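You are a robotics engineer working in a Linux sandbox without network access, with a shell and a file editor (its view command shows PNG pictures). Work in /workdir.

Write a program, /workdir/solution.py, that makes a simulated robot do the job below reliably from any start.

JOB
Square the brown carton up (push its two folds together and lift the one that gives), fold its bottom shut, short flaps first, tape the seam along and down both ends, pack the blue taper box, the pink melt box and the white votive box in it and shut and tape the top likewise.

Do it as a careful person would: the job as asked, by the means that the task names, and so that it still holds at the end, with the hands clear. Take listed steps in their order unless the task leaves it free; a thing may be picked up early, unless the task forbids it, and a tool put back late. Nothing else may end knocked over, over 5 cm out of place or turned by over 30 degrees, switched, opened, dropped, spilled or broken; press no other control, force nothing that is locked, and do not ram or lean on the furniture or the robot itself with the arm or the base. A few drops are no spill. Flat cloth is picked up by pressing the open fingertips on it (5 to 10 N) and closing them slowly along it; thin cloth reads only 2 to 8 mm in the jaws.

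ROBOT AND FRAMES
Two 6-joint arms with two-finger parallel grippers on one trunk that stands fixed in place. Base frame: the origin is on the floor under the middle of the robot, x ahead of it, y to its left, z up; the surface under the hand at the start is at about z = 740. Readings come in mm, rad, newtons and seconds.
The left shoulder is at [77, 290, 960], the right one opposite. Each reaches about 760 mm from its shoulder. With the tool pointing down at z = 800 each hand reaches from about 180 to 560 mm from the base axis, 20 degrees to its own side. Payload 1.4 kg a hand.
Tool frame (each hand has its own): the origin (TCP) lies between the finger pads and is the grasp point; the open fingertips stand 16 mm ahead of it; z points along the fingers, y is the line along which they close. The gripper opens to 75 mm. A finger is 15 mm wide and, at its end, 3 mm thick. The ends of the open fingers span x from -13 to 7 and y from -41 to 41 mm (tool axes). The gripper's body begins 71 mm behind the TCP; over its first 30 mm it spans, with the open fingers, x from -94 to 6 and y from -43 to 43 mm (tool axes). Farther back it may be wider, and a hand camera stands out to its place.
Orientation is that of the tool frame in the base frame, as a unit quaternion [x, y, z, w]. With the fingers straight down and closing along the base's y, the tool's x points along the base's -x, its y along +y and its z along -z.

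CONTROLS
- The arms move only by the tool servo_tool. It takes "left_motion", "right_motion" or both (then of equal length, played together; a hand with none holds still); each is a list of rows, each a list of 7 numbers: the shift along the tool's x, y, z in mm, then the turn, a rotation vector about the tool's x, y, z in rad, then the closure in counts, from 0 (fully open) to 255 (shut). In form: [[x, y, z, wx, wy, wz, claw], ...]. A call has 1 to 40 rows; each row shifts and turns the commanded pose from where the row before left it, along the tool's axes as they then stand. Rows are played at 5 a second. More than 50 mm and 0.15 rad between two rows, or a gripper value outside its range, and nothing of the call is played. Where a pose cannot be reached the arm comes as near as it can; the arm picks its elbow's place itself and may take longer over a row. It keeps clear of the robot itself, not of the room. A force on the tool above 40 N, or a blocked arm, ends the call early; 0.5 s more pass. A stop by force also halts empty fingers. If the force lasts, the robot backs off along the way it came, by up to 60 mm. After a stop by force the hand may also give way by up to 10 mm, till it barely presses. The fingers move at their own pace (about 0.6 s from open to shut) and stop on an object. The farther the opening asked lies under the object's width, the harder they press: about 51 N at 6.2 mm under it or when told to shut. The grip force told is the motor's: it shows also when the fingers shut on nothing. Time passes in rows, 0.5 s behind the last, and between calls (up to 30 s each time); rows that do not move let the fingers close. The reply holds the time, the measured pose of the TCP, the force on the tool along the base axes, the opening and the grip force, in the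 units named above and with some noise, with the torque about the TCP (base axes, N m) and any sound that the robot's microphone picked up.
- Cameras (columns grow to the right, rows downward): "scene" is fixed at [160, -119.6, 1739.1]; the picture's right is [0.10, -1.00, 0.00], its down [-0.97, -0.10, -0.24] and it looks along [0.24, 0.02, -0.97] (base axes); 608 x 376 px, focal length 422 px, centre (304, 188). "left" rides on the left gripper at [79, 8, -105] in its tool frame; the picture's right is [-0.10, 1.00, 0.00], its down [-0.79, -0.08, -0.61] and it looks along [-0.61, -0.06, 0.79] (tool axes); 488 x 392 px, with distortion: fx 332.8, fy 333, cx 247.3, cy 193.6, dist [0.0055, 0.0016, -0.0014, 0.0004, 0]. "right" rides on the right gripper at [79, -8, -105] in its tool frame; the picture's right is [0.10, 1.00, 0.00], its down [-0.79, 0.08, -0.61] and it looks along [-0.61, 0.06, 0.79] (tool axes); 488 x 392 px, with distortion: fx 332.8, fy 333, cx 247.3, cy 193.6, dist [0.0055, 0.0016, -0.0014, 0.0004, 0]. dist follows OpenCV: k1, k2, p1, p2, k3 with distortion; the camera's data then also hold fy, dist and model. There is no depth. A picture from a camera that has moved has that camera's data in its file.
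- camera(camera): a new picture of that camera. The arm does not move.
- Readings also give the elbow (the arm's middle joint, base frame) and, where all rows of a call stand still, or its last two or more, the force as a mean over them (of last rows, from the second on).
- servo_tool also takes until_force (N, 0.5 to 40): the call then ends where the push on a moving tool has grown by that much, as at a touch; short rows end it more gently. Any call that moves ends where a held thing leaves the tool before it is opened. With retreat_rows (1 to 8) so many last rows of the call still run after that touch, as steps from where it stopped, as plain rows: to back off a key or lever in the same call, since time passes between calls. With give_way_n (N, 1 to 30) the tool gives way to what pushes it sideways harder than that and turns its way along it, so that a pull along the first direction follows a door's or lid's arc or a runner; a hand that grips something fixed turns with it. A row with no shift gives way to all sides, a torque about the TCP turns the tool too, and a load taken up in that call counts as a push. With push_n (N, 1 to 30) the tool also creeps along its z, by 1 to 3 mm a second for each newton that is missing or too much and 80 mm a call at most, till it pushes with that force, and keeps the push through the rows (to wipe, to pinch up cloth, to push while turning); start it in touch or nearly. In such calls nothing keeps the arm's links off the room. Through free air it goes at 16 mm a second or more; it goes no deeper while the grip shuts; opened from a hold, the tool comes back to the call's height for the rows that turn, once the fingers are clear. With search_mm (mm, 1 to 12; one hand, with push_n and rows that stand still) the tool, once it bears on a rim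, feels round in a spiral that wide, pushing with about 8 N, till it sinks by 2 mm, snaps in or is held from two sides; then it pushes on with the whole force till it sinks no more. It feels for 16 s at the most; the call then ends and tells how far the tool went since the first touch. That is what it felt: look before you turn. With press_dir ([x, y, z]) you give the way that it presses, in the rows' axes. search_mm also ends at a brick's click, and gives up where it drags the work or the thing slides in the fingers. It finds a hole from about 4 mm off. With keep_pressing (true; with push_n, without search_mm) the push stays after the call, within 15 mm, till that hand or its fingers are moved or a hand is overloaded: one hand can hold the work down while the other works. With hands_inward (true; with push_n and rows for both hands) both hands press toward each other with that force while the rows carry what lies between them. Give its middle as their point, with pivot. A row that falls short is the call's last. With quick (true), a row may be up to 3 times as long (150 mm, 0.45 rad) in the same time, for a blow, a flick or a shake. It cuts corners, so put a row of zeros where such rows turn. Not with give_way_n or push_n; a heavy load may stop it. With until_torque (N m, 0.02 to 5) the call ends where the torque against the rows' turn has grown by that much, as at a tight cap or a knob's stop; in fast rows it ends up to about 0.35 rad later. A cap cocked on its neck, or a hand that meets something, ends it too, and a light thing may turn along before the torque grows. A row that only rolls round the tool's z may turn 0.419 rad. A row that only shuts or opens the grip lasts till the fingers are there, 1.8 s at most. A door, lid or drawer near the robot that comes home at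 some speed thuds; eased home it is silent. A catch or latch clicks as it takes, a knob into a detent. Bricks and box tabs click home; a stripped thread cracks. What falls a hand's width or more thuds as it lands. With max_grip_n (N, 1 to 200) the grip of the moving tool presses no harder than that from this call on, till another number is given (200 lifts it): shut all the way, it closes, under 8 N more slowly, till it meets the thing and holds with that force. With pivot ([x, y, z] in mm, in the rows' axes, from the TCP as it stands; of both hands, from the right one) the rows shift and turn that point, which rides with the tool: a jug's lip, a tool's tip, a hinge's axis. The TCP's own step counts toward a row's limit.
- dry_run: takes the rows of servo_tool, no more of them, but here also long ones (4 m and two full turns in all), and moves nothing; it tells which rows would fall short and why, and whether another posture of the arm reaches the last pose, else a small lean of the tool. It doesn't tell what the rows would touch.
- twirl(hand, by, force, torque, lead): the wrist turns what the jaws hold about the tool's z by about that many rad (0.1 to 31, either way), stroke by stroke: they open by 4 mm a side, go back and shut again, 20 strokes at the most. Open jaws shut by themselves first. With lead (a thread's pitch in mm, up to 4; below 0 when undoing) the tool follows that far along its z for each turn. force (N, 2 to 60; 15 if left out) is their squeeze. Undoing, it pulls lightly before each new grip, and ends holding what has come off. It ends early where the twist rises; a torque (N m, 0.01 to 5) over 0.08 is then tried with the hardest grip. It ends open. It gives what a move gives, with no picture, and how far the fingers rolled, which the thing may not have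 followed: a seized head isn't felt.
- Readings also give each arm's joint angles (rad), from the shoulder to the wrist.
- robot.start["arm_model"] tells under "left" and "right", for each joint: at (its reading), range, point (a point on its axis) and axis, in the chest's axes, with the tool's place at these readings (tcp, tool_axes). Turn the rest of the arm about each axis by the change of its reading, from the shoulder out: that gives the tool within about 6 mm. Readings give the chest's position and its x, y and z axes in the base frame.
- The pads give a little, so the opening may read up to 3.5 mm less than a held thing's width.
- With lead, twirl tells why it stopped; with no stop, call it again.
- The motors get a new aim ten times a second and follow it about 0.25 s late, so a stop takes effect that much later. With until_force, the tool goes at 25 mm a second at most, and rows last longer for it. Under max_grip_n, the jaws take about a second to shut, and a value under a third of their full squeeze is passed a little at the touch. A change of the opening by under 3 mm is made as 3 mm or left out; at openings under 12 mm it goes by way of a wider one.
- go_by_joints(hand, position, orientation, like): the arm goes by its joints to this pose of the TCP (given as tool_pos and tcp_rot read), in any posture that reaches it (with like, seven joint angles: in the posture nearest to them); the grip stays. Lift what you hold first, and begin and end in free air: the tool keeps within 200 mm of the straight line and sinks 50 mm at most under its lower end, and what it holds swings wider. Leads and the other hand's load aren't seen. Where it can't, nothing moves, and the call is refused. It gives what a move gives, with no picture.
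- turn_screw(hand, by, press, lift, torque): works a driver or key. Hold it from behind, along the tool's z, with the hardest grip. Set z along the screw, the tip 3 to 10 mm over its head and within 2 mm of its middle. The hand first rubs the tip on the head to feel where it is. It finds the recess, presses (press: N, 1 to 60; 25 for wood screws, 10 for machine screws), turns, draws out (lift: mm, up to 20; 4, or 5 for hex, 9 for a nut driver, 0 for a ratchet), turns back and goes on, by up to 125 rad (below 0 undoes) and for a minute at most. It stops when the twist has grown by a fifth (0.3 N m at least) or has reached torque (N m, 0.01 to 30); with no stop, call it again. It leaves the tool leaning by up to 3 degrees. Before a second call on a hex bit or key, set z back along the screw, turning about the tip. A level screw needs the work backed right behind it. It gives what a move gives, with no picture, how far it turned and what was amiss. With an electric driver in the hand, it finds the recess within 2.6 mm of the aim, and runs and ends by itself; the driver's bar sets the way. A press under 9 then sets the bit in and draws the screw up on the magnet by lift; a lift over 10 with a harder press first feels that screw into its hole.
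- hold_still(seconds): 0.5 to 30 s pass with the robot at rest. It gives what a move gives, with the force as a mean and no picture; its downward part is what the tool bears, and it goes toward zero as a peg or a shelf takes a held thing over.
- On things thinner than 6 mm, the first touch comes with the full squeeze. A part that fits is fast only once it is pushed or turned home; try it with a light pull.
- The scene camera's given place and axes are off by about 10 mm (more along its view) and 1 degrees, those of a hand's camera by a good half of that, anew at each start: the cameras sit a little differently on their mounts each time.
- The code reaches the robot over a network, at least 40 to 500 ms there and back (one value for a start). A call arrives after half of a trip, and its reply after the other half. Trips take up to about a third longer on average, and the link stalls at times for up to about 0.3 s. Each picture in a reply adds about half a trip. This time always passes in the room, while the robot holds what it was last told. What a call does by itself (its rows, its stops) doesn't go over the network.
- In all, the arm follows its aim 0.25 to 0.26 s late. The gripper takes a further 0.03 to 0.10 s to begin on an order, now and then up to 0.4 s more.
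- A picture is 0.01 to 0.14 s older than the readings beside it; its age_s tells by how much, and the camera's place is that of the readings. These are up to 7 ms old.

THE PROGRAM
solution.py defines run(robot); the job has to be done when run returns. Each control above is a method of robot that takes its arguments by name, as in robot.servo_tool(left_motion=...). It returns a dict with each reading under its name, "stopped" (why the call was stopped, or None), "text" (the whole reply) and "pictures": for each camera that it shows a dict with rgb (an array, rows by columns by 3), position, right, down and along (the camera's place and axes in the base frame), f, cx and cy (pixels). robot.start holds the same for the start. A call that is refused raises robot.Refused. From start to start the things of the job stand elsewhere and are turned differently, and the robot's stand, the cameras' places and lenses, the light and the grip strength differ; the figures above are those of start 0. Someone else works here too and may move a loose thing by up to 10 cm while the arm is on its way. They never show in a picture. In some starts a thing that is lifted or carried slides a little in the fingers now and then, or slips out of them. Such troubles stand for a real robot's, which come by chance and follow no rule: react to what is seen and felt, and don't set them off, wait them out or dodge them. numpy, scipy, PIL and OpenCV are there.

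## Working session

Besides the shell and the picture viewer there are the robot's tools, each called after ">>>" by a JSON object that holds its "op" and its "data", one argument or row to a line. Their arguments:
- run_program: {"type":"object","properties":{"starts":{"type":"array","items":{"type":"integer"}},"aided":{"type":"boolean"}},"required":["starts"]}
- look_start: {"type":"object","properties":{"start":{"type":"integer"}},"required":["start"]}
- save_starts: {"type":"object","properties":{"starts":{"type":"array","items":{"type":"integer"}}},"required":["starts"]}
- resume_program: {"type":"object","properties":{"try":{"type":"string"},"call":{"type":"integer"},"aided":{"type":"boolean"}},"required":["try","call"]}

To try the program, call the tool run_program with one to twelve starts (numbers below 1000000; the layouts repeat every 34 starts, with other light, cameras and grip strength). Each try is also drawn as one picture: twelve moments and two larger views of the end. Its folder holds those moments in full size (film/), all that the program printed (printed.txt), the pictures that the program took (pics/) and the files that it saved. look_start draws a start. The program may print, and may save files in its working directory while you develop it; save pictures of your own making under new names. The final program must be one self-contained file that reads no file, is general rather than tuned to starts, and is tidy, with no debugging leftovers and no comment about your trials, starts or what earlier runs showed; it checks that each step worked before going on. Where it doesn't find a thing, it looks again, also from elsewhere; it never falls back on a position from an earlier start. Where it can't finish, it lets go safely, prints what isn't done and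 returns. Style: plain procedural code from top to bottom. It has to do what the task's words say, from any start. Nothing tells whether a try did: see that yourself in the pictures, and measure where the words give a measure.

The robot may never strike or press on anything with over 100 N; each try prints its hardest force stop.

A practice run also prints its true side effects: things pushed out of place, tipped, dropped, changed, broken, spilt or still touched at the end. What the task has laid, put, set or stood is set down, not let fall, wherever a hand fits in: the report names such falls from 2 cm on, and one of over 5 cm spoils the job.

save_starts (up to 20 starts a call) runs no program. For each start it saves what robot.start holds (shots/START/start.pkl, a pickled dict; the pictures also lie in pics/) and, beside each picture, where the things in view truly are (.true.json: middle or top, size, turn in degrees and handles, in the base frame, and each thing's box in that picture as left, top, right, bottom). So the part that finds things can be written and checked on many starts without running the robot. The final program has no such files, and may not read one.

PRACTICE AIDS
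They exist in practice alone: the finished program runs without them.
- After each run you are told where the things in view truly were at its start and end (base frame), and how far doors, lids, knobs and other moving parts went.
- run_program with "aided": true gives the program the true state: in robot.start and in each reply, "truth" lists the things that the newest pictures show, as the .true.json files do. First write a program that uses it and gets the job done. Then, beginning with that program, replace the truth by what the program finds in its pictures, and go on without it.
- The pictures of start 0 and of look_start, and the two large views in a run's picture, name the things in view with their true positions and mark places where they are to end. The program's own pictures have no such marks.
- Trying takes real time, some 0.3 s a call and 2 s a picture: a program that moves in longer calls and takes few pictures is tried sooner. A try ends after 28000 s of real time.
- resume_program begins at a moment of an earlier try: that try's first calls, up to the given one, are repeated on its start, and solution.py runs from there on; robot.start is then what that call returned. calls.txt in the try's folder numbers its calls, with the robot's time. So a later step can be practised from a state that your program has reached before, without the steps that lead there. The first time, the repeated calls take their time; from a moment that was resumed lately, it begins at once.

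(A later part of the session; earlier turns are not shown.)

```bash
cd /workdir; sed -n 1,260p src/c_steps.py
```

```text
# ---------------------------------------------------------------- the flat carton

def drag_flat(flat, middle, yaw):
    """Slides the flat carton with a fingertip of each hand pressing on it."""
    def spot(hand, share):
        turned = flat['yaw'] + wrap(yaw - flat['yaw']) * share
        return flat['middle'] + (middle - flat['middle']) * share + about(Z, turned) @ spots[hand]

    def touch(hand, share, height, force=None, offset=0):
        point = spot(hand, share) + Z * height + offset
        out = heading(bearing(point - shoulder(hand)))
        return way(point, nearest(hand, point, frame(-Z, -out)), force, 0)

    across = about(Z, -(flat['yaw'] + wrap(yaw - flat['yaw']) / 2)) @ Y
    across = across * min(125 / max(abs(across[0]), 1e-3), 100 / max(abs(across[1]), 1e-3))
    spots = dict(left=across, right=-across)
    for hand in HANDS:
        travel(hand, touch(hand, 0, 50))
    move({hand: [touch(hand, 0, 14)] for hand in HANDS})
    play({hand: [touch(hand, 0, 9, -Z * 3), touch(hand, 0, 9, -Z * 8)] for hand in HANDS}, shift=5)
    lag = {hand: level(place(hand)) - level(spot(hand, 0)) for hand in HANDS}
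    for shares in ((0.25, 0.5), (0.75, 1), (1,), (1,)):
        missing = {hand: level(spot(hand, shares[-1]) + lag[hand]) - level(place(hand)) for hand in HANDS}
        if shares == (1,) and max(map(norm, missing.values())) < 8:
            break
        for hand in HANDS:
            adopt(hand, [Z])
        play({hand: [touch(hand, share, 9, unit(missing[hand]) * 2.5 - Z * 8, lag[hand]) for share in shares]
              for hand in HANDS}, shift=12)
    for hand in HANDS:
        adopt(hand, [Z])
    tips = {hand: place(hand) + Z * 45 for hand in HANDS}
    play({hand: [way(tips[hand], nearest(hand, tips[hand], pose(hand)[1]))] for hand in HANDS}, shift=15)


def pin_lower_layer(flat):
    """Stands the left fingertip on the lower flap, where it outreaches the upper one or that has risen from it."""
    right, ahead = heading(flat['yaw']), heading(flat['yaw'] + 90)
    tilt = 38 if flat['open'] > 17 else 30
    pin = frame(right * sin(14) - Z * cos(tilt) + ahead * sin(tilt), ahead * 0.42 - right)
    edge = flat['middle'] - right * 60 - ahead * (DEPTH / 2 + FLAP)
    if flat['open'] > 17:
        seat = edge + ahead * 13 + Z * BOARD
        travel('left', way(edge - ahead * 25 + Z * 50, pin, gap=0))
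        move(dict(left=[way(edge + ahead * 6 + Z * 20, pin)]))
        play(dict(left=[way(seat, pin, -Z * force) for force in (2, 7, 14)]), shift=6)
        return seat, pin

    spot, foot = flat['middle'] - right * 50 + ahead * 45, edge - ahead * 20
    down = nearest('right', spot + Z * 75, frame(-Z - right * 0.45, right))
    travel('right', way(spot + Z * 75, down, gap=0))
    travel('left', way(foot + Z * 50, pin, gap=0))
    move(dict(left=[way(foot + Z * 14, pin)], right=[way(spot + Z * 18, down)]))
    play(dict(left=[way(foot, pin, -Z * force) for force in (0, 4, 10)],
              right=[way(spot + Z * 9, down, -Z * force) for force in (3, 10, 19)]), shift=5)
    edge[2] = place('left')[2]
    move(dict(left=[way(edge - ahead * 18 + Z * 7, pin), way(edge - ahead * 13 + Z * 7, pin)]), shift=6)
    press_on(dict(left=[way(edge - ahead * 7 + Z * 7, pin)]), shift=3)
    play(dict(left=[way(edge + ahead * 11 + Z * 5.5, pin)]), shift=2.5)
    seat = edge + ahead * ((place('left') - edge) @ ahead + 7) + Z * 4
    play(dict(left=[way(seat, pin, ahead * push - Z * force) for push, force in ((2, 3), (3, 7), (2.5, 13))]), shift=3)
    check(1 < place('left')[2] - edge[2] < 6, 'the fingertip missed the lower flap')
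    lift_off('right', 40)
    return seat, pin


def square_up(flat):
    """Holds the lower layer down with a fingertip, pushes the far fold toward the other and lifts it."""
    right, ahead = heading(flat['yaw']), heading(flat['yaw'] + 90)
    crease = flat['middle'] + right * 35

    def fold(angle, force=0.0, out=0, up=0):
        radius = np.interp(angle, [0, 15, 45], [148, 148, 132]) + out
        lean = np.interp(angle, [0, 15, 60], [25, 25, 50])
        point = crease + right * radius * cos(angle) + Z * (radius * sin(angle) + up)
        R = frame(-right * sin(lean) - Z * cos(lean), -ahead) @ about(Z, np.interp(angle, [75, 120], [0, -35]))
        return way(point - ahead * np.interp(angle, [15, 90], [55, 62]), R, -right * force, 0)

    def hold(angle):
        return way(seat, pin, ahead * 1.5 + right * min(angle / 15, 3) - Z * min(14 + angle / 6, 19))

    seat, pin = pin_lower_layer(flat)
    foot, reached = place('left'), flat['open'] - 4 if flat['open'] > 17 else 0
    travel('right', fold(reached, out=22, up=45))
    move(dict(right=[fold(reached, out=22, up=0 if reached else 12)]))
    if not reached:
        play(dict(right=[fold(0, out=20, up=-2)]), shift=8)
        play(dict(right=[fold(0, 2, out=-4), fold(0, 4, out=-4)]), shift=6)
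        crease = crease + right * ((place('right') - crease) @ right - 148)
        adopt('right', [right, Z])
        play(dict(right=[fold(*step) for step in ((0, 4.5), (4, 4.5), (8, 4.5), (16, 4))]), shift=6)
    for stage in ((25, 35), (45, 55), (65, 75), (85, 95), (105, 115, 125), (135, 143, 150)):
        angles = [angle for angle in stage if angle > reached]
        if angles and place('left')[2] > foot[2] - 3.5 and norm(place('left') - foot) < 25:
            play(dict(right=[fold(angle, np.interp(angle, [25, 45], [3, 1.5])) for angle in angles],
                      left=[hold(angle) for angle in angles]), shift=7, rest=0)
            reached = angles[-1]
    play(dict(right=[fold(angle) for angle in np.arange(reached, reached / 3 - 1, -10)]), shift=15)
    p, R = pose('right')
    move(dict(right=[(p + right * out + Z * up, R) for out, up in ((20, 10), (40, 30), (60, 60))]), rest=0)
    p, R = pose('left')
    move(dict(left=[(p + Z * 12, R), (p + Z * 28 - ahead * 22, R), (p + Z * 90 - ahead * 28 - right * 60, R)]), rest=0)


def stand_up(flat, middle, yaw):
    """Takes the squared carton by the edge of its upper flap and stands it with that flap on top."""
    def hold(crease, azimuth, pitch, back=0, gap=None):
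        down, side = heading(azimuth) * cos(pitch) - Z * sin(pitch), heading(azimuth - 90)
        fingers = down * cos(30) - side * sin(30)
        return way(crease - down * 42 + side * 15 - fingers * back, frame(fingers, side), gap=gap, on=TCP)

    first, last, tall = flat['yaw'] + 90, yaw + 90, DEPTH + FLAP
    start = (flat['middle'] + heading(flat['yaw']) * WIDTH * (cos(flat['open']) - 0.5) - heading(first) * DEPTH / 2
             + Z * (5 + WIDTH * sin(flat['open'])))
    end = middle + Z * tall + heading(last) * (WIDTH / 2 + 2)
    travel('right', hold(start + Z * 10, first, 26, 105, 75))
    move(dict(right=[hold(start - Z * 20, first, 26, 70)]))
    move(dict(right=[hold(start - Z * 16, first, 26, 40), hold(start - Z * 8, first, 26)]))
    play(dict(right=[hold(start - Z * 4, first, 26, gap=37), hold(start, first, 26, gap=0)]), rest=4, max_grip_n=200)
    if opening('right') < 1:
        move(dict(right=[hold(start, first, 26, 105, 50)]))
        raise Trouble('the flap was missed')
    stations = (0.05, 40, 225), (0.2, 60, 248), (0.4, 85, tall + 49), (0.6, 96, tall + 24), (1, 96, tall + 14)
    play(dict(right=[hold(level(start + (end - start) * share) + Z * height, first + wrap(last - first) * share, pitch)
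                     for share, pitch, height in stations]), shift=20)
    play(dict(right=[hold(end, last, 92)]), shift=8)
    grip('right', 45)
    lift_off('right', 75)


# ---------------------------------------------------------------- the standing carton

RAMP = vec(-25, 0, -3)   # on the sloping back of the shut fingers


def sides(carton):
    """Directions toward the standing carton's near end and toward its near side."""
    return heading(carton['yaw']), heading(carton['yaw'] + 90)


def top_of(carton):
    return vec(*carton['middle'][:2], carton['rim'])


def hinge(carton, name):
    """Middle of an upper flap's crease and the way in which the flap folds."""
    along, across = sides(carton)
    sign = 1 if name.startswith('near') else -1
    if name.endswith('end'):
        return top_of(carton) + along * sign * LENGTH / 2 - Z * BOARD, -sign * heading(carton['yaw'] + carton['shear'])
    return top_of(carton) + heading(carton['yaw'] + 90 + carton['shear']) * sign * WIDTH / 2, -sign * across


def carry(carton, middle, yaw):
    """Slides the open carton to another place, holding it by its near long flap."""
    def hold(share, up=0, gap=None):
        turned = carton['yaw'] + wrap(yaw - carton['yaw']) * share
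        point = top_of(carton) + (middle - carton['middle']) * share + heading(turned + 90) * (WIDTH / 2 + 2) + Z * (48 + up)
        return way(point, nearest('right', point, frame(-Z, camera * heading(turned)), TCP), gap=gap, on=TCP)

    camera = np.sign(heading(carton['yaw'] + wrap(yaw - carton['yaw']) / 2) @ (shoulder('right') - middle))
    travel('right', hold(0, 65, 56))
    move(dict(right=[hold(0)]))
    check(grip('right', 0) > 1, 'the flap was missed')
    move(dict(right=[hold(share, 2) for share in (0.25, 0.5, 0.75, 1)]), shift=15)
    press_on(dict(right=[hold(1, 2)]))
    grip('right', 40)
    lift_off('right', 75)


def nip(point, yaw, tilt, roll, gap, out=0, force=0, lift=0):
    """Waypoints for both hands with their fingertips on the carton's long walls, on either side of a point."""
    along, ways = heading(yaw), {}
    for hand, outward in (('left', np.cross(along, Z)), ('right', np.cross(Z, along))):
        tip = point + outward * (WIDTH / 2 + BOARD + 3 + out)
        R = frame(-outward * cos(tilt) - Z * sin(tilt), Z * sin(roll) + along * cos(roll))
        ways[hand] = [way(tip, nearest(hand, tip, R, margin=5 + tilt / 6), Z * lift - outward * force, gap)]
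    return ways


def align(carton, middle, yaw):
    """Slides and turns the closed carton between the open fingers of both hands."""
    start, end = carton['middle'] + Z * 115, middle + Z * 115
    for hand in HANDS:
        travel(hand, nip(start + Z * 25, carton['yaw'], 30, 90, 60, 40)[hand][0])
    move(nip(start, carton['yaw'], 30, 90, 60, 12))
    for turned, shifted in ((0, 0), (0.33, 0), (0.67, 0), (1, 0.2), (1, 1)):
        play(nip(start + (end - start) * shifted, carton['yaw'] + (yaw - carton['yaw']) * turned, 30, 90, 60, 0, 5), shift=10, rest=0)
    play(nip(end, yaw, 30, 90, 60), shift=5)
    move(nip(end + Z * 10, yaw, 30, 90, 60, 40))


def turn_over(carton):
    """Nips the carton under its middle of mass, lifts it, lets it swing over and sets it down."""
    yaw = carton['yaw']
    point = carton['middle'] + heading(yaw) * 2
    move(nip(point + Z * 125, yaw, 14, 0, 0, 35))
    move(nip(point + Z * 80, yaw, 9, 0, 0, 10))
    for force in (2, 11):
        play(nip(point + Z * 80, yaw, 9, 0, 0, 0, force), shift=5)
    for up, tilt, roll in ((130, 9, 0), (175, 9, 0), (175, 9, 45), (175, 9, 90), (140, 9, 95), (112, 11, 95), (98, 15, 95), (80, 17, 95)):
        play(nip(point + Z * up, yaw, tilt, roll, 0, 0, 11, 0.7 * (up > 120)), shift=8, turn=0.08)
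    play(nip(point + Z * 95, yaw, 17, 95, 0), shift=5)
    move(nip(point + Z * 125, yaw, 25, 90, 0, 45), shift=15)


def fold_flap(hand, carton, name):
    """Presses a standing flap over by its edge with the sloping back of the fingers, then flat with their tips."""
    crease, inward = hinge(carton, name)
    short = name.endswith('end')
    if not short:
        crease = crease + sides(carton)[0] * 25

    def at(point, tilt, force=None, on=RAMP):
        return way(point, nearest(hand, point, frame(-Z * cos(tilt) - inward * sin(tilt), -inward), on), force, 0, on)

    def edge(angle):
        return crease + inward * (76 * sin(angle) - 2 * cos(angle)) + Z * (76 * cos(angle) + 2 * sin(angle))

    tilt = 37 if short else 33
    travel(hand, at(edge(0) - inward * 8 + Z * 34, tilt))
    move({hand: [at(edge(0) - inward * 8 + Z * 10, tilt)]})
    for angle, push, press in ((0, 1, 4), (14, 2, 8), (28, 2, 8), (42, 2, 8), (56, 1, 8), (70, 0, 9)):
        press_on({hand: [at(edge(angle), tilt, inward * push - Z * press)]}, shift=8)
    tip = vec(*place(hand)[:2], crease[2])
    for up, lean, press in ((8, 5, 10), (0, 11, 11), (-10, 17, 10), (-16, 22, 8))[:4 if short else 2]:
        adopt(hand, [Z])
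        play({hand: [at(tip + Z * up, tilt - lean, -Z * press, TIP)]}, shift=8)
    reached = place(hand)[2] - tip[2]
    move({hand: [at(tip + Z * 15 - inward * 5, 20, -Z * 2, TIP), at(tip + Z * 45 - inward * 12, 20, None, TIP),
                 at(tip + Z * 105 - inward * 15, 15, None, TIP)]}, shift=10, rest=0)
    check(reached < 22, 'the flap at the %s did not give' % name)


def crease_flap(carton, name):
    """Squeezes a half-folded short flap toward the inside of its wall, so that it stays down."""
    crease, inward = hinge(carton, name)
    across = unit(np.cross(Z, inward))
    across = across * np.sign(across @ sides(carton)[1])

    def at(outer, gap, up, press=0):
        point = crease + inward * (gap / 2 - outer) + across * 42 + Z * up
        return way(point, nearest('right', point, frame(across * 0.08 - Z, across)), -Z * press, gap)

    travel('right', at(15, 58, 95))
    move(dict(right=[at(15, 58, 50)]))
    for outer, gap, up, press in ((15, 58, 28, 2), (15, 58, 8, 6), (14, 57, -12, 7), (9, 50, -30, 6), (6, 44, -44, 4)):
        adopt('right', [Z])
        play(dict(right=[at(outer, gap, up, press)]), shift=8)
        check(place('right')[2] < crease[2] + up + 22, 'the fingers did not get astride the wall')
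    for gap in (34, 24):
        adopt('right', [Z])
        play(dict(right=[at(5, gap, -46, 3)]), rest=3, max_grip_n=25)
    squeezed = opening('right')
    move(dict(right=[at(6, 36, -44, 2), at(8, 44, -30, 1), at(10, 50, -10), at(12, 52, 30), at(12, 52, 100)]), shift=10, rest=0)
    check(squeezed < 32, 'the flap at the %s did not give' % name)
```

```bash
cd /workdir; sed -n 260,500p src/c_steps.py
```

```text
def shove_contents(carton):
    """Spreads the fingers between the far end and the upper boxes, which moves these under the near flap."""
    crease, inward = hinge(carton, 'far end')
    across = sides(carton)[1]

    def at(inside, height, lean, gap=0, push=0):
        point = level(crease + inward * inside + across * 34) + Z * height
        R = frame(across * 0.08 - Z * cos(lean) - inward * sin(lean), across)
        return way(point, nearest('right', point, R), inward * push, gap)

    travel('right', at(45, 200, 15))
    move(dict(right=[at(30, 140, 25), at(12, 95, 28)]))
    move(dict(right=[at(7, 70, 28), at(7, 52, 28)]))
    check(place('right')[2] < TABLE + 63, 'the fingers did not get behind the boxes')
    for step in ((16, 54, 24, 20, 1), (26, 58, 22, 45, 1), (40, 62, 20, 75, 1)):
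        press_on(dict(right=[at(*step)]), shift=6, rest=2)
    move(dict(right=[at(50, 75, 10, 20), at(55, 130, 5, 0), at(55, 200, 5)]), shift=15)


def hold_shut(carton):
    """Presses both long flaps flat with the left fingers astride the seam, and keeps them so."""
    along = sides(carton)[0]
    point = top_of(carton) + along * 55
    R = frame(-along * sin(35) - Z * cos(35), along)
    travel('left', way(point + Z * 100, R, gap=75))
    move(dict(left=[way(point + Z * 60, R)]))
    for height, gap, force in ((42, 70, 4), (30, 58, 10), (18, 46, 12), (8, 40, 13), (4, 40, 15)):
        press_on(dict(left=[way(point + Z * height, R, -Z * force, gap)]), shift=8, rest=2)
    check(abs(place('left')[2] - point[2] - 4) < 14, 'the long flaps did not close')


# ---------------------------------------------------------------- the boxes

WEIGHTS = dict(blue=1.5, pink=1.2, white=1.5)


def on_box(box, grasp, up=0.0, gap=None):
    """The left fingers astride a box; the grasp gives their place along it, their height and their tilt."""
    ahead, height, pitch = grasp
    along = heading(box['yaw'])
    point = box['middle'] + along * ahead + Z * (height + up)
    R = frame(along * sin(pitch) - Z * cos(pitch), along)
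    return way(point, nearest('left', point, R, weights=(1.5, 0.5, 1.5), margin=5), gap=gap)


def within_reach(box):
    return on_box(box, (0, 10, 0), 30)[1][2, 2] < -cos(7)


def hook_box(box):
    """Draws a box nearer with the fingertips behind its far side."""
    length, width, height = SIZES[box['name']]
    base = level(shoulder('left'))
    out = unit(box['middle'] - base)
    along, across = (v * np.sign(v @ out) for v in (heading(box['yaw']), heading(box['yaw'] + 90)))
    home = unit(vec(ROOM['front'] + 100, ROOM['left'] - 170, TABLE) - box['middle'])
    if along @ home < -cos(25) and norm(box['middle'] + along * length / 2 - base) < 665:
        spot, pull = box['middle'] + along * (length / 2 + 20), -along
    else:
        spots = [box['middle'] - along * back + across * (width / 2 + 20) for back in np.linspace(0, length / 2 - 16, 5)]
        spot = min(spots, key=lambda spot: max(norm(spot - base), 705))
        pull = unit(home - across)

    def at(pulled, up):
        point = spot + pull * pulled + Z * up
        return way(point, nearest('left', point, frame(-Z, np.cross(out, Z)), weights=(0.25, 0.25, 0.5), margin=14), gap=0)

    far = np.clip(norm(box['middle'] - base) - 465, 80, 130)
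    travel('left', at(10, height + 45))
    move(dict(left=[at(0, height + 12), at(0, height - 14), at(far / 2, height - 15), at(far, height - 16),
                    at(far - 8, height + 10), at(far - 5, height + 60)]), shift=12)


def take_box(name, ahead=0, pitch=0, depth=20):
    """Picks a box up from the table and gives the grasp; it looks again and draws the box nearer as it has to."""
    length, width, height = SIZES[name]
    grasp = ahead, max(height - depth, 9), pitch
    for _ in range(12):
        box, seen = ROOM[name], None
        if within_reach(box):
            travel('left', on_box(box, (60, height + 80, 0), gap=75))
            seen = find_box(shoot('left'), name, box['middle'], 110)
        else:
            hook_box(box)
        ROOM[name] = seen or seek_box(name)
        if not seen or norm(seen['middle'] - box['middle']) > 25:
            continue
        travel('left', on_box(seen, grasp, 45, min(75, width + 22)))
        move(dict(left=[on_box(seen, grasp)]), shift=15)
        if abs(grip('left', 0, 25) - width) < 6:
            (p, R), along = pose('left'), heading(seen['yaw'])
            inside = [(*(R.T @ (seen['middle'] + along * share * (length / 2 - 22) + Z * height / 2 - p)), 32) for share in (-1, 0, 1)]
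            tip = place('left') - seen['middle']
            taken = tip @ along, tip[2], math.degrees(math.asin(R[:, 2] @ along))
            HAND['left'].update(load=(Z * WEIGHTS[name], np.array(inside[1][:3])), held=inside, taken=(seen, taken))
            move(dict(left=[on_box(seen, taken, 70)]), shift=15)
            return taken
        let_go('left', 75)
        lift_off('left', 70)
    raise Trouble('the %s box could not be picked up' % name)


def release(box):
    check(opening('left') > SIZES[box['name']][1] - 8, 'the %s box slipped out of the fingers' % box['name'])
    let_go('left', SIZES[box['name']][1] + 12)


def lay_box(box, grasp):
    travel('left', on_box(box, grasp, 60))
    move(dict(left=[on_box(box, grasp, 12), on_box(box, grasp, -1)]), shift=12)
    release(box)
    ROOM[box['name']] = box
    move(dict(left=[on_box(box, grasp, 65)]))


def lower_box(box, grasp, rim, slide):
    """Lowers the held box into the carton and slides it from there to its place."""
    start = dict(box, middle=box['middle'] - slide)
    clear = rim + FLAP + 20 - box['middle'][2]
    travel('left', on_box(start, grasp, clear))
    for up in np.linspace(clear, 6, 4)[1:]:
        move(dict(left=[on_box(start, grasp, up)]), shift=12)
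        check((place('left') - start['middle'])[2] < grasp[1] + up + 15, 'the %s box caught on something' % box['name'])
    move(dict(left=[on_box(box, grasp, 5), on_box(box, grasp, -1)]), shift=8)
    release(box)
    move(dict(left=[on_box(box, grasp, up) for up in np.linspace(0, clear, 5)[1:]]), shift=15, rest=0)


# ---------------------------------------------------------------- the tape gun
# Its frame: origin in the roller, x along the handle toward the roller, y toward the roll of tape.

HUB = vec(-109, 62, -29)                                                      # on the table under the roll's middle
GUN = ((-280, 35, 22), (-109, 62, 60), (-50, 20, 32), (0, 0, 28))             # balls that fill it
TO_SHIFT = vec(-205, 35, 0), frame(X * sin(18) - Z * cos(18), -X)             # grasps: the tool's place and axes
TO_TAPE = vec(-210, 35, 6), frame(X * sin(20) - Z * cos(20), X)


def on_gun(gun, grasp, back=0, up=0, gap=None):
    axes = about(Z, gun['yaw'])
    R = axes @ grasp[1]
    return way(gun['middle'] + axes @ (grasp[0] - HUB) - R[:, 2] * back + Z * up, R, gap=gap, on=TCP)


def take_gun(gun, grasp, rise):
    travel('right', on_gun(gun, grasp, 85, gap=60))
    move(dict(right=[on_gun(gun, grasp)]))
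    check(abs(grip('right', 0) - 21.5) < 5, "the tape gun's handle was missed")
    inside = [(*(grasp[1].T @ (vec(x, y, 0) - grasp[0])), r) for x, y, r in GUN]
    HAND['right'].update(load=(Z * 4, np.array(inside[1][:3])), held=inside, taken=(gun, grasp))
    play(dict(right=[on_gun(gun, grasp, up=rise)]))


def lay_gun(gun, grasp):
    move(dict(right=[on_gun(gun, grasp, up=15)]))
    HAND['right'].update(load=None, held=[])
    play(dict(right=[on_gun(gun, grasp)]), shift=6)
    let_go('right', 60)
    ROOM['gun'] = gun
    move(dict(right=[on_gun(gun, grasp, 90)]))


def steady(carton):
    """Moves the left hand from the seam onto the far long flap, where it holds the carton down."""
    along, across = sides(carton)
    point, R = place('left'), pose('left')[1]
    move(dict(left=[way(point, R), way(point + Z * 25 + along * 10, R, gap=0)]), shift=10)
    point = top_of(carton) + Z * BOARD / 2 + along * 45 - across * 58
    R = nearest('left', point, frame(-0.45 * along + 0.5 * across - 0.7 * Z, along))
    move(dict(left=[way(point + Z * 25, R), way(point + Z * 6, R)]))
    play(dict(left=[way(point, R, -Z * 4)]))
    adopt('left', [Z])
    play(dict(left=[way(point, R, -Z * force) for force in (9, 14, 18)]))


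def tape_seam(carton):
    """Rolls tape up the far end, along the seam and down the near end, and cuts it. True if it ran in one piece."""
    along = sides(carton)[0]
    top = top_of(carton) + Z * BOARD / 2
    roller, deck = TO_TAPE[1].T @ -TO_TAPE[0], 12.5
    wall = LENGTH / 2 + BOARD + deck

    def at(ahead, up, slope, push=0.0, press=0.0):
        nose = -(along * cos(slope) + Z * sin(slope))
        R = frame(np.cross(nose, Z * cos(slope) - along * sin(slope)), nose) @ TO_TAPE[1]
        return way(top + along * ahead + Z * up, R, along * push - Z * press, on=roller)

    def roll(*stations):
        LINK['heard'] = ''
        for station in stations:
            adopt('right', [along, Z], roller)
            play(dict(right=[at(*station)]), shift=6, turn=0.05)
        return LINK['heard']

    def fly(*stations):
        move(dict(right=[at(*station) for station in stations]), shift=8)

    def reached(direction):
        return (place('right', roller) - top) @ direction

    travel('right', at(-wall - 20, 45, 84))
    fly((-wall - 30, 10, 86), (-wall - 30, -55, 86))
    roll((-wall, -55, 86, 1), (-wall, -55, 86, 3.5))
    shift = along * (reached(along) + wall - 2)
    top = top + shift
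    roll((-wall, -55, 86, 4.5), (-wall, -35, 86, 4.5, -1))
    legs = [roll((-wall, -18, 84, 4.5, -1))]
    for up in range(-8, 35, 7):
        if reached(along) < -wall + 10:
            legs[0] += roll((-wall, up, 80, 4, -1))
    landing = max(reached(along), -92)
    fly((reached(along), reached(Z) + 6, 78), (landing, deck + 8, 77))
    legs.append(roll((landing, deck, 76, 0, 2), (landing, deck, 76, 0, 4)))
    top = top + Z * (reached(Z) - deck)
    legs[1] += roll((landing, deck, 76, 0, 5), (-62, deck, 78, 1, 5), (-40, deck, 78, 1, 5))
    steady(carton)
    for ahead, slope in ((-15, 75), (15, 68), (45, 55), (65, 45), (78, 38)):
        legs[1] += roll((ahead, deck, slope, 0, 5))
        top = top + Z * (reached(Z) - deck + 2) * 0.7
    top = top - shift * 0.35
    for ahead in (86, 93, 99, 105):
        if reached(along) < 93:
            legs[1] += roll((ahead, deck, 36, 0, 5))
    roll((96, deck + 3, 36))
    fly((96, deck + 6, 36), (wall + 12, deck + 4, 34), (wall + 12, -13, 34))
    legs.append(roll((wall, -13, 34, -1.5), (wall, -13, 34, -3.5)))
    top = top + along * (reached(along) - wall + 2)
    legs[2] += roll((wall, -13, 34, -4.5), (wall, -32, 34, -4.5, 1))
    roll((wall, -54, 34, -4.5, 1), (wall, -54, 48, -3), (wall + 20, -54, 50))
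    fly((wall + 20, 50, 50))
    move(dict(right=[at(wall + 45, 50, 50), at(wall + 45, 150, 50)]), shift=15)
    lift_off('left', 60)
    return all('rip' in heard and 'snap' not in heard for heard in legs)
```

```bash
cd /workdir; cat src/d_job.py; cat src/dev.py src/dev2.py body.py
```

```text
# ---------------------------------------------------------------- looking

FLAPS = 'near end', 'far end', 'near side', 'far side'


def seek_flat():
    return seek('carton', find_flat, 'right', ((420, -150), (500, -300), (500, 0)))


def seek_lying():
    flat = ROOM['flat']
    ROOM['flat'] = flat = seek('carton', partial(find_lying, flat=flat), 'right', [flat['middle']])
    ROOM['blocks'] = [(flat['middle'] + Y * 75, Y, (140, 130), TABLE + 160)] if flat['open'] > 50 else []
    return flat


def expect(**changes):
    """Notes how the standing carton ought to be by now, and keeps the arms' ways clear of it."""
    ROOM['carton'] = carton = dict(ROOM.get('carton', {}), **changes)
    ROOM['blocks'] = [(carton['middle'], heading(carton['yaw']), (118, 88), carton['rim'] + 5 + FLAP * cos(min(carton['bends'])))]
    return carton


def expect_bent(name, angle):
    expect(bends=[angle if flap == name else bend for flap, bend in zip(FLAPS, ROOM['carton']['bends'])])


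def seek_standing():
    carton = ROOM['carton']
    return expect(**seek('carton', partial(find_standing, carton=carton), 'right', [carton['middle']]))


def seek_box(name):
    spots = (ROOM.get(name, dict(middle=(400, 150)))['middle'], (380, 380), (600, 100), (400, -100))
    return seek(name + ' box', partial(find_box, name=name), 'left', spots)


def seek_gun():
    spots = (ROOM.get('gun', dict(middle=(450, -450)))['middle'], (450, -200), (400, -650))
    ROOM['gun'] = seek('tape gun', find_gun, 'right', spots)
    return ROOM['gun']


def station(x, y, inset=112):
    """A place for the standing carton, far enough from the table's edge."""
    return vec(max(x, ROOM['front'] + inset), y, TABLE)


def bring(middle, yaw, near=45, aligned=12):
    """Looks at the open carton, and moves it if it does not stand about as wanted."""
    for _ in range(4):
        carton = seek_standing()
        if norm(carton['middle'] - middle) < near and abs(wrap(carton['yaw'] - yaw)) < aligned:
            return carton
        carry(carton, middle, yaw)
        expect(middle=middle, yaw=yaw)
    raise Trouble('the carton could not be moved')


# ---------------------------------------------------------------- the steps of the job

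def get_bearings():
    flat = seek_flat()
    park()
    cameras = [shoot('scene')]
    for hand in HANDS:
        for q in viewpoints(hand, flat['middle'], 6):
            travel(hand, (*forward(hand, q)[:2], claw(0)))
            cameras.append(shoot(hand))
        park(hand)
    check(norm(seek_flat()['middle'] - flat['middle']) < 5, 'the carton was moved meanwhile')
    calibrate(cameras, (*flat['middle'][:2], flat['yaw'], flat['open']))


def survey():
    ROOM['flat'] = flat = seek_flat()
    solids = lying_shape(*flat['middle'][:2], flat['yaw'], flat['open'])
    for name in SIZES:
        ROOM[name] = seek_box(name)
        solids += box_shape(name, *ROOM[name]['middle'][:2], ROOM[name]['yaw'])
    right = seek_gun()['middle'][1] + 55
    park()
    ROOM['front'], ROOM['left'] = measure_table(shoot('scene'), solids)
    ROOM['spot'] = vec(max(460, ROOM['front'] + 170), max(-135, right + 290), TABLE)
    end, ROOM['row'] = ROOM['spot'][1] + 285 + sum(size[0] + 25 for size in SIZES.values()), []
    for name in sorted(SIZES, key=lambda name: norm(ROOM[name]['middle'] - shoulder('left'))):
        middle = vec(ROOM['front'] + 66, end - SIZES[name][0] / 2, TABLE)
        end -= SIZES[name][0] + 25
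        ROOM['row'].append(dict(name=name, middle=middle, yaw=90 if middle[1] < shoulder('left')[1] else 270))


def put_aside(number):
    """Lays a box in the row along the table's front edge, out of the carton's way."""
    box = ROOM['row'][number]
    lay_box(box, take_box(box['name']))


def open_carton():
    flat = seek_lying()
    if flat['open'] < 17 and (norm(flat['middle'] - ROOM['spot']) > 25 or abs(flat['yaw'] + 93) > 7):
        drag_flat(flat, ROOM['spot'], -93)
        ROOM['flat'] = dict(flat, middle=ROOM['spot'], yaw=-93)
        flat = seek_lying()
        check(norm(flat['middle'] - ROOM['spot']) < 35 and abs(flat['yaw'] + 93) < 10, 'the carton did not follow the fingers')
    if flat['open'] < 72:
        square_up(flat)
        check(seek_lying()['open'] > 72, 'the carton did not stay open')


def stand_carton():
    stand_up(seek_lying(), station(420, -85), 125)
    expect(middle=station(420, -85), yaw=125, shear=0, give=10, rim=TABLE + DEPTH + FLAP, bends=[0, 0, 0, 0])
    seek_standing()


def fold_short(name):
    fold_flap('right', bring(station(420, -85), 125), name)
    expect_bent(name, 60)


def crease_short(name):
    crease_flap(bring(station(420, -85), 125, 60, 16), name)
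    expect_bent(name, 85)
    expect(give=3)


def fold_long(name):
    standing = ROOM['carton']['bends'][2:] == [0, 0]
    fold_flap('left', bring(station(435, -100), 143, 22, 6) if standing else seek_standing(), name)
    expect_bent(name, 40)


def shift_gun(goal):
    gun = seek_gun()
    if norm(gun['middle'] - goal['middle']) > 20 or abs(wrap(gun['yaw'] - goal['yaw'])) > 10:
        travel('right', on_gun(gun, TO_SHIFT, 150, gap=60))
        gun = find_gun(shoot('right'), gun['middle'], 110) or gun
        take_gun(gun, TO_SHIFT, 22)
        ROOM.setdefault('gun home', gun)
        play(dict(right=[on_gun(goal, TO_SHIFT, up=22)]))
        lay_gun(goal, TO_SHIFT)
        gun = seek_gun()
        check(norm(gun['middle'] - goal['middle']) < 25 and abs(wrap(gun['yaw'] - goal['yaw'])) < 12, 'the tape gun is not in its place')


def ready_gun():
    """Turns the tape gun so that the right hand can take it the way it needs it."""
    shift_gun(dict(middle=vec(max(425, ROOM['front'] + 90), -415, TABLE), yaw=68))


def return_gun():
    shift_gun(ROOM['gun home'])


def put_gun_down():
    travel('right', on_gun(*HAND['right']['taken'], up=70))
    lay_gun(*HAND['right']['taken'])


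def tape():
    ready_gun()
    carton = seek_standing()
    take_gun(ROOM['gun'], TO_TAPE, 90)
    hold_shut(carton)
    expect(bends=[90] * 4, give=1)
    whole = tape_seam(carton)
    park('left')
    put_gun_down()
    check(whole, 'the tape did not run in one piece')


def turn_upright():
    carton = seek_standing()
    align(carton, station(425, -50), 180)
    expect(middle=station(425, -50), yaw=180)
    carton = seek_standing()
    check(abs(carton['yaw'] - 180) < 9 and abs(carton['middle'][1] + 50) < 35, 'the carton could not be turned')
    for hand in HANDS:
        travel(hand, nip(carton['middle'] + Z * 135, carton['yaw'], 25, 0, 0, 45)[hand][0])
    turn_over(carton)
    expect(rim=TABLE + DEPTH + 2, bends=[0, 0, 0, 0])
    seek_standing()


def pack(name):
    """The blue box lies lengthwise on the bottom, the others across it and away from the near end."""
    carton = bring(station(415, -20, 85), 230, 25, 8)
    along = -sides(carton)[0]
    yaw, floor = bearing(along), carton['middle'] + Z * 2 * BOARD
    if name == 'blue':
        lower_box(dict(name=name, middle=floor + Z * 10, yaw=yaw), take_box(name, 15, 15, 11), carton['rim'], 0 * along)
    else:
        ahead, slide = dict(pink=(-40, 0), white=(2, -23))[name]
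        box = dict(name=name, middle=floor + along * ahead + Z * SIZES['blue'][2], yaw=yaw + 90)
        lower_box(box, take_box(name, 30, 4), carton['rim'], along * slide)


def turn_to_close():
    if ROOM['carton']['yaw'] > 180:
        expect(yaw=ROOM['carton']['yaw'] - 180)
    bring(station(420, -85), 125)


def make_room():
    shove_contents(bring(station(420, -85), 125, 60, 16))


def back_off():
    """Gets both hands clear after something went wrong, and lays down what they carry."""
    for hand in reversed(HANDS):
        if HAND[hand]['load'] is None or opening(hand) < 15:
            let_go(hand, min(opening(hand) + 18 * (opening(hand) > 1), 75))
        if place(hand)[2] < TABLE + 260:
            with suppress(Trouble):
                lift_off(hand, 110)
    if HAND['left']['load'] is not None:
        lay_box(*HAND['left']['taken'])
    if HAND['right']['load'] is not None:
        park('left')
        put_gun_down()
    park()


def job():
    """The steps of the job, each with its name and with how often it may be tried."""
    def closing(part, between):
        return [('fold the near short %s flap' % part, 3, partial(fold_short, 'near end')),
                ('crease that flap', 3, partial(crease_short, 'near end')),
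                *between,
                ('fold the far short %s flap' % part, 3, partial(fold_short, 'far end')),
                ('crease that flap', 3, partial(crease_short, 'far end')),
                ('fold the far long %s flap' % part, 3, partial(fold_long, 'far side')),
                ('fold the near long %s flap' % part, 3, partial(fold_long, 'near side')),
                ('tape the %s' % part, 4, tape)]

    return [('calibrate the arms and cameras', 3, get_bearings),
            ('find the things', 2, survey),
            *[('put a box aside', 3, partial(put_aside, number)) for number in range(len(SIZES))],
            ('square the carton up', 10, open_carton),
            ('stand the carton up', 3, stand_carton),
            *closing('bottom', []),
            ('turn the carton over', 4, turn_upright),
            *[('pack the %s box' % name, 4, partial(pack, name)) for name in SIZES],
            ('turn the carton round', 3, turn_to_close),
            *closing('top', [('make room for the far flap', 3, make_room)]),
            ('put the tape gun back', 3, return_gun),
            ('get the hands clear', 2, park)]


def attempt(step, tries):
    """Does a step, backing off and beginning anew when it goes wrong. Gives the last trouble, if it never worked."""
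    for _ in range(tries):
        try:
            step()
            return None
        except (Trouble, LINK['robot'].Refused) as trouble:
            last = trouble
        for _ in range(2):
            with suppress(Trouble, LINK['robot'].Refused):
                back_off()
                break
    return last


def run(robot):
    LINK.update(robot=robot, now=robot.start, heard='')
    load_arms(robot.start)
    to_do = job()
    for index, (name, tries, step) in enumerate(to_do):
        trouble = attempt(step, tries)
        if trouble:
            if 'gun home' in ROOM:
                attempt(return_gun, 2)
            print('Could not %s: %s.' % (name, trouble))
            print('Not done: %s.' % '; '.join(name for name, _, _ in to_do[index:]))
            return
    print('The carton is packed and taped shut.')


# ======== dev harness
import pickle, glob, os, json, time, sys, traceback
np.set_printoptions(precision=1, suppress=True, linewidth=170)
DEV = dict(n=0, states={}, truth={}, seen={}, loud=0)
MOCK = os.environ.get('MOCK')
def say(*a, **k): print(*a, **k, file=DEV.setdefault('file', None) or DEV.update(file=open('diag.txt', 'w', 1)) or DEV['file'])
def ints(v): return '(' + ','.join('%d' % round(a) for a in v) + ')'
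def where(skip=('play', 'move', 'press_on', 'travel', 'plan', 'where', 'call', 'servo', 'check', 'nearest', 'g', 'at', 'roll', 'fly')):
    f = [f for f in traceback.extract_stack() if f.name not in skip][-1]; return '%s:%d' % (f.name, f.lineno)
def notes(r):
    return ' | '.join(l for l in r['text'].split('\n') if l and not l.startswith(('stops so far', 'left_', 'right_', 'time_s', 'chest', 'left joints', 'right joints', 'truth')))
def _truth(r):
    if isinstance(r.get('truth'), list):
        DEV['seen'] = {t['name']: t for t in r['truth']}; DEV['truth'].update(DEV['seen'])
def keep():
    DEV['states'][DEV['n']] = pickle.dumps((HAND, ROOM, {k: v for k, v in LINK['now'].items() if k not in ('pictures', 'arm_model')}, DEV['truth']))
def dump():
    keep(); pickle.dump(dict(states=DEV['states'], arm=ARM, log=DEV.get('log'), where=DEV.get('where')), open('states.pkl', 'wb')); pickle.dump(DEV.get('shots', []), open('shots.pkl', 'wb')); json.dump(DEV.get('marks', []), open('marks.json', 'w'))
_call = call
def call(control, **kw):
    r = _call(control, **kw); DEV['n'] += 1; _truth(r); DEV.setdefault('where', {})[DEV['n']] = where()
    if control != 'camera' and notes(r): say('   #%d' % DEV['n'], where(), notes(r)[:200])
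    return r
_play = play
def play(ways, *a, **kw):
    try: _play(ways, *a, **kw)
    finally: keep()
    if kw.get('free'): DEV.setdefault('log', []).append((DEV['n'], where(), {h: (place(h) - ways[h][-1][0] - ways[h][-1][1] @ TIP, HAND[h]['load'] is None) for h in ways}))
    if DEV['loud']:
        out = '#%d' % DEV['n']
        for h in ways:
            q, Q = pose(h); p, R = ways[h][-1][:2]
            out += ' %s %s e%s r%s F%s w%.0f' % (h[0].upper(), ints(p + R @ TIP), ints(q + Q @ TIP - p - R @ TIP), ints(np.degrees(rotvec(Q @ R.T))), ints(LINK['now'][h + '_ft_force']), opening(h))
        say(out, end=''); state()
def state(tag=''):
    out = ' ' + (tag and '#%d %ds %s' % (DEV['n'], LINK['now']['time_s'], tag))
    for k, t in sorted(DEV['seen'].items()):
        if k == 'brown carton': out += ' root%s y%d t%d' % (ints(t['centre']), t['yaw'], t['tilt'])
        elif k.startswith('brown carton') and 'now' in t and abs(t['now']) > 2.5 and 'back wall' not in k: out += ' %s=%d' % (''.join(w[0] for w in k.split()[2:]), t['now'])
        elif 'gun' in k and DEV.get('gun') or ' box' in k and DEV.get('boxes'): out += ' %s%s y%d t%d' % (k[0].upper(), ints(t['centre']), t['yaw'], t['tilt'])
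    say(out); keep()
def sig(r): return [round(r['time_s'], 1)] + [round(v) for v in [*r['left_tool_pos'], *r['right_tool_pos']]]
def mark(index, name):
    call('hold_still', seconds=0.5); DEV.setdefault('marks', []).append((index, DEV['n'], sig(LINK['now']))); state('== %d %s' % (index, name))
def resume(robot):
    if robot.start.get('time_s', 0) > 0:
        me = np.array(sig(robot.start)); best = None
        for f in sorted(glob.glob('/workdir/runs/*/marks.json'))[-400:]:
            for index, n, s in json.load(open(f)):
                d = np.abs(me - s) @ ([5] + [1] * 6)
                if best is None or d < best[0]: best = d, f.split('/')[-2], index, n
        print('resumed', best); begin(robot, best[1], best[3]); return best[2]
    begin(robot); return 0
def stages(robot, first=None, last=99, skip=(), after=None, most=99):
    at = resume(robot); at = at if first is None else first; done = True; troubles = []
    for index, (name, tries, step) in enumerate(job()):
        if index < at or index in skip: continue
        if index > last: break
        if index > at or not index: mark(index, name)
        def logged():
            try: step()
            except (Trouble, robot.Refused) as e:
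                tb = [f for f in traceback.extract_tb(e.__traceback__) if f.name not in ('logged', 'play', 'move', 'press_on', 'servo', 'check', 'plan', 'advance', 'g')]
                say('!! #%d %s: %s' % (DEV['n'], name, str(e)[:70]), ' '.join('%s:%d' % (f.name, f.lineno) for f in tb[-3:])); state(); troubles.append(index); raise
        trouble = attempt(logged, min(tries, most)); dump()
        if trouble:
            mark(index, 'GAVE UP'); print('GAVE UP at', index, name, trouble, troubles); return
        if after: after(index)
    else: index += 1
    mark(index, 'end'); print('got to', index, 'troubles in', troubles)
def begin(robot, run=None, n=0):
    LINK.update(robot=robot, now=robot.start, heard=''); DEV['n'] = n
    if run:
        old = pickle.load(open(glob.glob('/workdir/runs/%s*' % run)[0] + '/states.pkl', 'rb'))
        ARM.update(old['arm']); DEV['states'] = {k: v for k, v in old['states'].items() if k <= n}
        if n not in DEV['states']: print('WARNING: state of call', max(DEV['states']))
        hand, room, now, DEV['truth'] = pickle.loads(DEV['states'][max(DEV['states'])]); HAND.update(hand); ROOM.update(room)
        if 'left_tool_pos' not in robot.start: LINK['now'] = now
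    else: load_arms(robot.start)
    _truth(robot.start)
def run(robot):
    try: body(robot)
    except Exception: print(" <- ".join("%s:%d" % (f.name, f.lineno) for f in traceback.extract_tb(sys.exc_info()[2])[::-1]), repr(sys.exc_info()[1]))
    dump()
def snap(*names):
    for n in names: call('camera', camera=n)
    keep()
def ang(n): return DEV['truth'].get('brown carton ' + n, {}).get('now')
def true_shear(): return ang('left wall') if 'brown carton left wall' in DEV['seen'] else ang('right wall') if 'brown carton right wall' in DEV['seen'] else 180 - (ang('back wall') or 178)
def true_carton():
    t = DEV['truth']['brown carton']; e = heading(t['yaw']); phi = true_shear(); r = vec(*t['centre'])
    up = r[2] < 830
    d = about(Z, -phi if up else phi) @ e; k = np.cross(Z, e) * (-1 if up else 1)
    c = r + d * 75 + k * 1.75
    yaw = 135 + wrap(t['yaw'] - 135, 180)
    return dict(middle=level(c), yaw=yaw, shear=wrap(bearing(d) - yaw - 90, 180), rim=r[2] + 50.5)
def true_gun():
    t = DEV['truth']['green tape gun']
    return dict(middle=level(vec(*t['centre']) + about(Z, t['yaw']) @ vec(32, 10, 0)), yaw=t['yaw'])
def true_flat():
    t = DEV['truth']['brown carton']
    return dict(middle=level(vec(*t['centre']) + heading(t['yaw']) * 75), yaw=t['yaw'], open=true_shear())
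def true_box(name):
    t = [v for k, v in DEV['truth'].items() if k.startswith(name) and k.endswith('box')][0]
    c = level(t['centre']); az = bearing(c - shoulder('left'))
    return dict(name=name, middle=c, yaw=az + 180 + wrap(t['yaw'] - az, 180))
def whole(h,q,gap=None):
    P,r=balls(h,q,gap); pts=forward(h,q)[2]
    return np.vstack([P,[pts[1]+(pts[2]-pts[1])*t for t in (0,0.33,0.66,1)]]),np.r_[r,[50]*4]
def apart(A,B): return (np.linalg.norm(A[0][:,None]-B[0][None],axis=2)-A[1][:,None]-B[1][None]).min()
def margin(h,q):
    rng=ARM[h]['range']; return np.degrees(np.minimum(q-rng[:,0]-[0,0,0.35,0,0,0],rng[:,1]-q)).min()
def shelf(h,q):
    P,r=balls(h,q); out=np.column_stack([P[:,0]-160,P[:,2]-870])
    return (np.linalg.norm(np.maximum(out,0),axis=1)+np.minimum(out.max(axis=1),0)-r).min()
def peek(hand, target, frm, dist=260):
    """camera of hand looks at target from direction frm"""
    cam = vec(79, 8 if hand == 'left' else -8, -105); look = unit(vec(-0.61, 0, 0.79)); best = None
    for roll in range(0, 360, 30):
        z = -unit(frm); C = frame(z, np.cross(z, Z) + 1e-3 * X) @ about(Z, roll); R = C @ frame(look, X).T
        p = target + unit(frm) * dist - R @ cam; q = posture(hand, p, R)
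        if q is not None and clearance(hand, q) > 15 and (best is None or margin(hand, q) > best[0]): best = margin(hand, q), p, R
    if best is None: return say('no peek')
    travel(hand, best[1:]); shoot(hand)
def contents():
    c = true_carton(); a, b = sides(c)
    say('    contents', [(k[0], ints(((vec(*t['centre']) - c['middle']) @ a, (vec(*t['centre']) - c['middle']) @ b, t['foot_top_z'][0], t['foot_top_z'][1], wrap(t['yaw'] - c['yaw'], 180), t['tilt']))) for k, t in DEV['seen'].items() if k.endswith(' box')], ints(c['middle'][:2]), '%d' % c['yaw'])
_shoot = shoot
def shoot(name):
    c = _shoot(name); keep()
    DEV.setdefault('shots', []).append(dict({k: v for k, v in c.items() if k not in ('image', 'tint', 'shown')}, n=DEV['n'], png=cv2.imencode('.png', np.dstack([np.uint8(c['image']), c['shown']]))[1], truth=dict(DEV['truth']), seen=list(DEV['seen']), room=pickle.dumps(ROOM), by=[f.name for f in traceback.extract_stack()][-4:-1]))
    return c
_locate = locate
def locate(*a, **k):
    at, fit = _locate(*a, **k); DEV.setdefault('fits', []).append((at, fit)); return at, fit
def watched(find, tell):
    def g(camera, *a, **k):
        DEV['fits'] = []; found = find(camera, *a, **k); at, fit = max(DEV['fits'], key=lambda f: f[1][2])
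        try: text = tell(found, at, *a, **k)
        except Exception as e: text = 'at' + ints(at)
        say('#%d' % DEV['n'], camera['name'][0], find.__name__[5:], 'NOT FOUND' * (not found), text, 'fit' + ints(100 * vec(*fit[:2])))
        return found
    return g
def off(b, t, period=180): return [*(b['middle'] - t['middle'])[:2], wrap(b['yaw'] - t['yaw'], period)]
def tell_box(b, at, name, *a, **k):
    t = true_box(name); return '%s %s err%s' % (name, ints([*t['middle'][:2], t['yaw']]), ints(off(b, t)))
def tell_flat(b, at, *a, **k):
    t = true_flat(); return '%s err%s' % (ints([*t['middle'][:2], t['yaw'], t['open']]), ints([*off(b, t, 360), b['open'] - t['open']]))
def tell_gun(b, at, *a, **k):
    t = true_gun(); return '%s err%s' % (ints([*t['middle'][:2], t['yaw']]), ints(off(b, t, 360)))
def tell_standing(b, at, *a, **k):
    t = true_carton(); up = b['rim'] < 900
    return '%s err%s bends%s true%s' % (ints([*t['middle'][:2], t['yaw'], t['shear'], t['rim']]), ints([*off(b, t), b['shear'] - t['shear']]), ints(at[4:]), ints([ang('%s %s flap' % (k, 'top' if up else 'bottom')) or 0 for k in ('left', 'right', 'front', 'back')]))
find_box, find_flat, find_lying, find_gun, find_standing = watched(find_box, tell_box), watched(find_flat, tell_flat), watched(find_lying, tell_flat), watched(find_gun, tell_gun), watched(find_standing, tell_standing)

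if MOCK:
    say = print
    def leads(hand, q, push): return np.zeros(6), np.full(6, 1e-4)
    _plan=plan
    def plan(ways,*a):
        st=_plan(ways,*a); n=len(next(iter(st.values()))); worst=[1e3,1e3,1e3]
        for i in range(1,n):
            q={h:(st[h][i]['q'] if h in st else HAND[h]['q']) for h in HANDS}
            worst=np.minimum(worst,[apart(whole('left',q['left']),whole('right',q['right'])),min(shelf(h,q[h]) for h in st),min(margin(h,q[h]) for h in st)])
        miss=max(norm(forward(h,s['q'])[0]-s['goal'][0]) for h in st for s in st[h])
        if worst[0]<25 or worst[1]<10 or worst[2]<3 or miss>2: print('CHECK #%d'%DEV['n'],'apart %d shelf %d margin %d'%tuple(worst),'miss %d'%miss,where())
        return st
    _nearest = nearest
    def nearest(hand, point, R, *a, **k):
        got = _nearest(hand, point, R, *a, **k); d = math.degrees(norm(rotvec(got @ R.T))); w = where(('nearest', 'where', 'at', 'hold', 'touch', '<listcomp>', '<dictcomp>', 'nip', 'on_box')).split(':')[0]
        if w in os.environ.get('DEVS', '').split(): print('MOCK', w, ints(point), ints(np.degrees(rotvec(R.T @ got))))
        DEV.setdefault('dev', {})[w] = max(DEV.get('dev', {}).get(w, 0), round(d)); return got
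    def shoot(name): return None
    def get_bearings(): park()
    def find_flat(camera): return dict(true_flat(), open=2) if 'brown carton' in DEV['truth'] else dict(middle=vec(400 + DX, -200 + DY, TABLE), yaw=-100, open=2)
    def find_lying(camera, flat): return dict(flat)
    def find_box(camera, name, *a): return dict(ROOM.get(name) or true_box(name))
    DX, DY = float(os.environ['DX']), float(os.environ['DY'])
    def find_gun(camera, *a): return dict(ROOM.get('gun') or dict(middle=vec(443 + DX, -480 + DY, TABLE), yaw=6))
    def find_standing(camera, carton): return dict(carton)
    def measure_table(*a):
        return 200 + DX, 259 + DY
    _check = check
    def check(good, complaint): _check(good or 'reach' not in complaint, complaint)
    _grip = grip
    def grip(hand, gap, force=200):
        _grip(hand, gap, force); return 48 if hand == 'left' else 21.5
    def opening(hand): return 30
    _hook = hook_box
    def hook_box(box):
        _hook(box); ROOM[box['name']] = dict(box, middle=box['middle'] + unit(level(shoulder('left')) - box['middle']) * 90)
    _square = square_up
    def square_up(flat): _square(flat); ROOM['flat'] = dict(flat, open=80)
    _stages = stages
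    def stages(*a, **k): _stages(*a, **k); print('MOCK deviations', DEV.get('dev'))
def after(index):
    name = job()[index][0]
    if name.startswith('pack'): contents()
    if name.startswith('tape') and not MOCK:
        with suppress(Trouble):
            c = seek_standing(); a, b = sides(c); top = top_of(c)
            peek('left', top + a * 108 - Z * 25, a + Z * 0.7, 230); park('left')
            peek('right', top - a * 108 - Z * 25, -a + Z * 0.7, 230); park('right')
def body(robot):
    DEV['gun'] = 0
    stages(robot, after=after)
```

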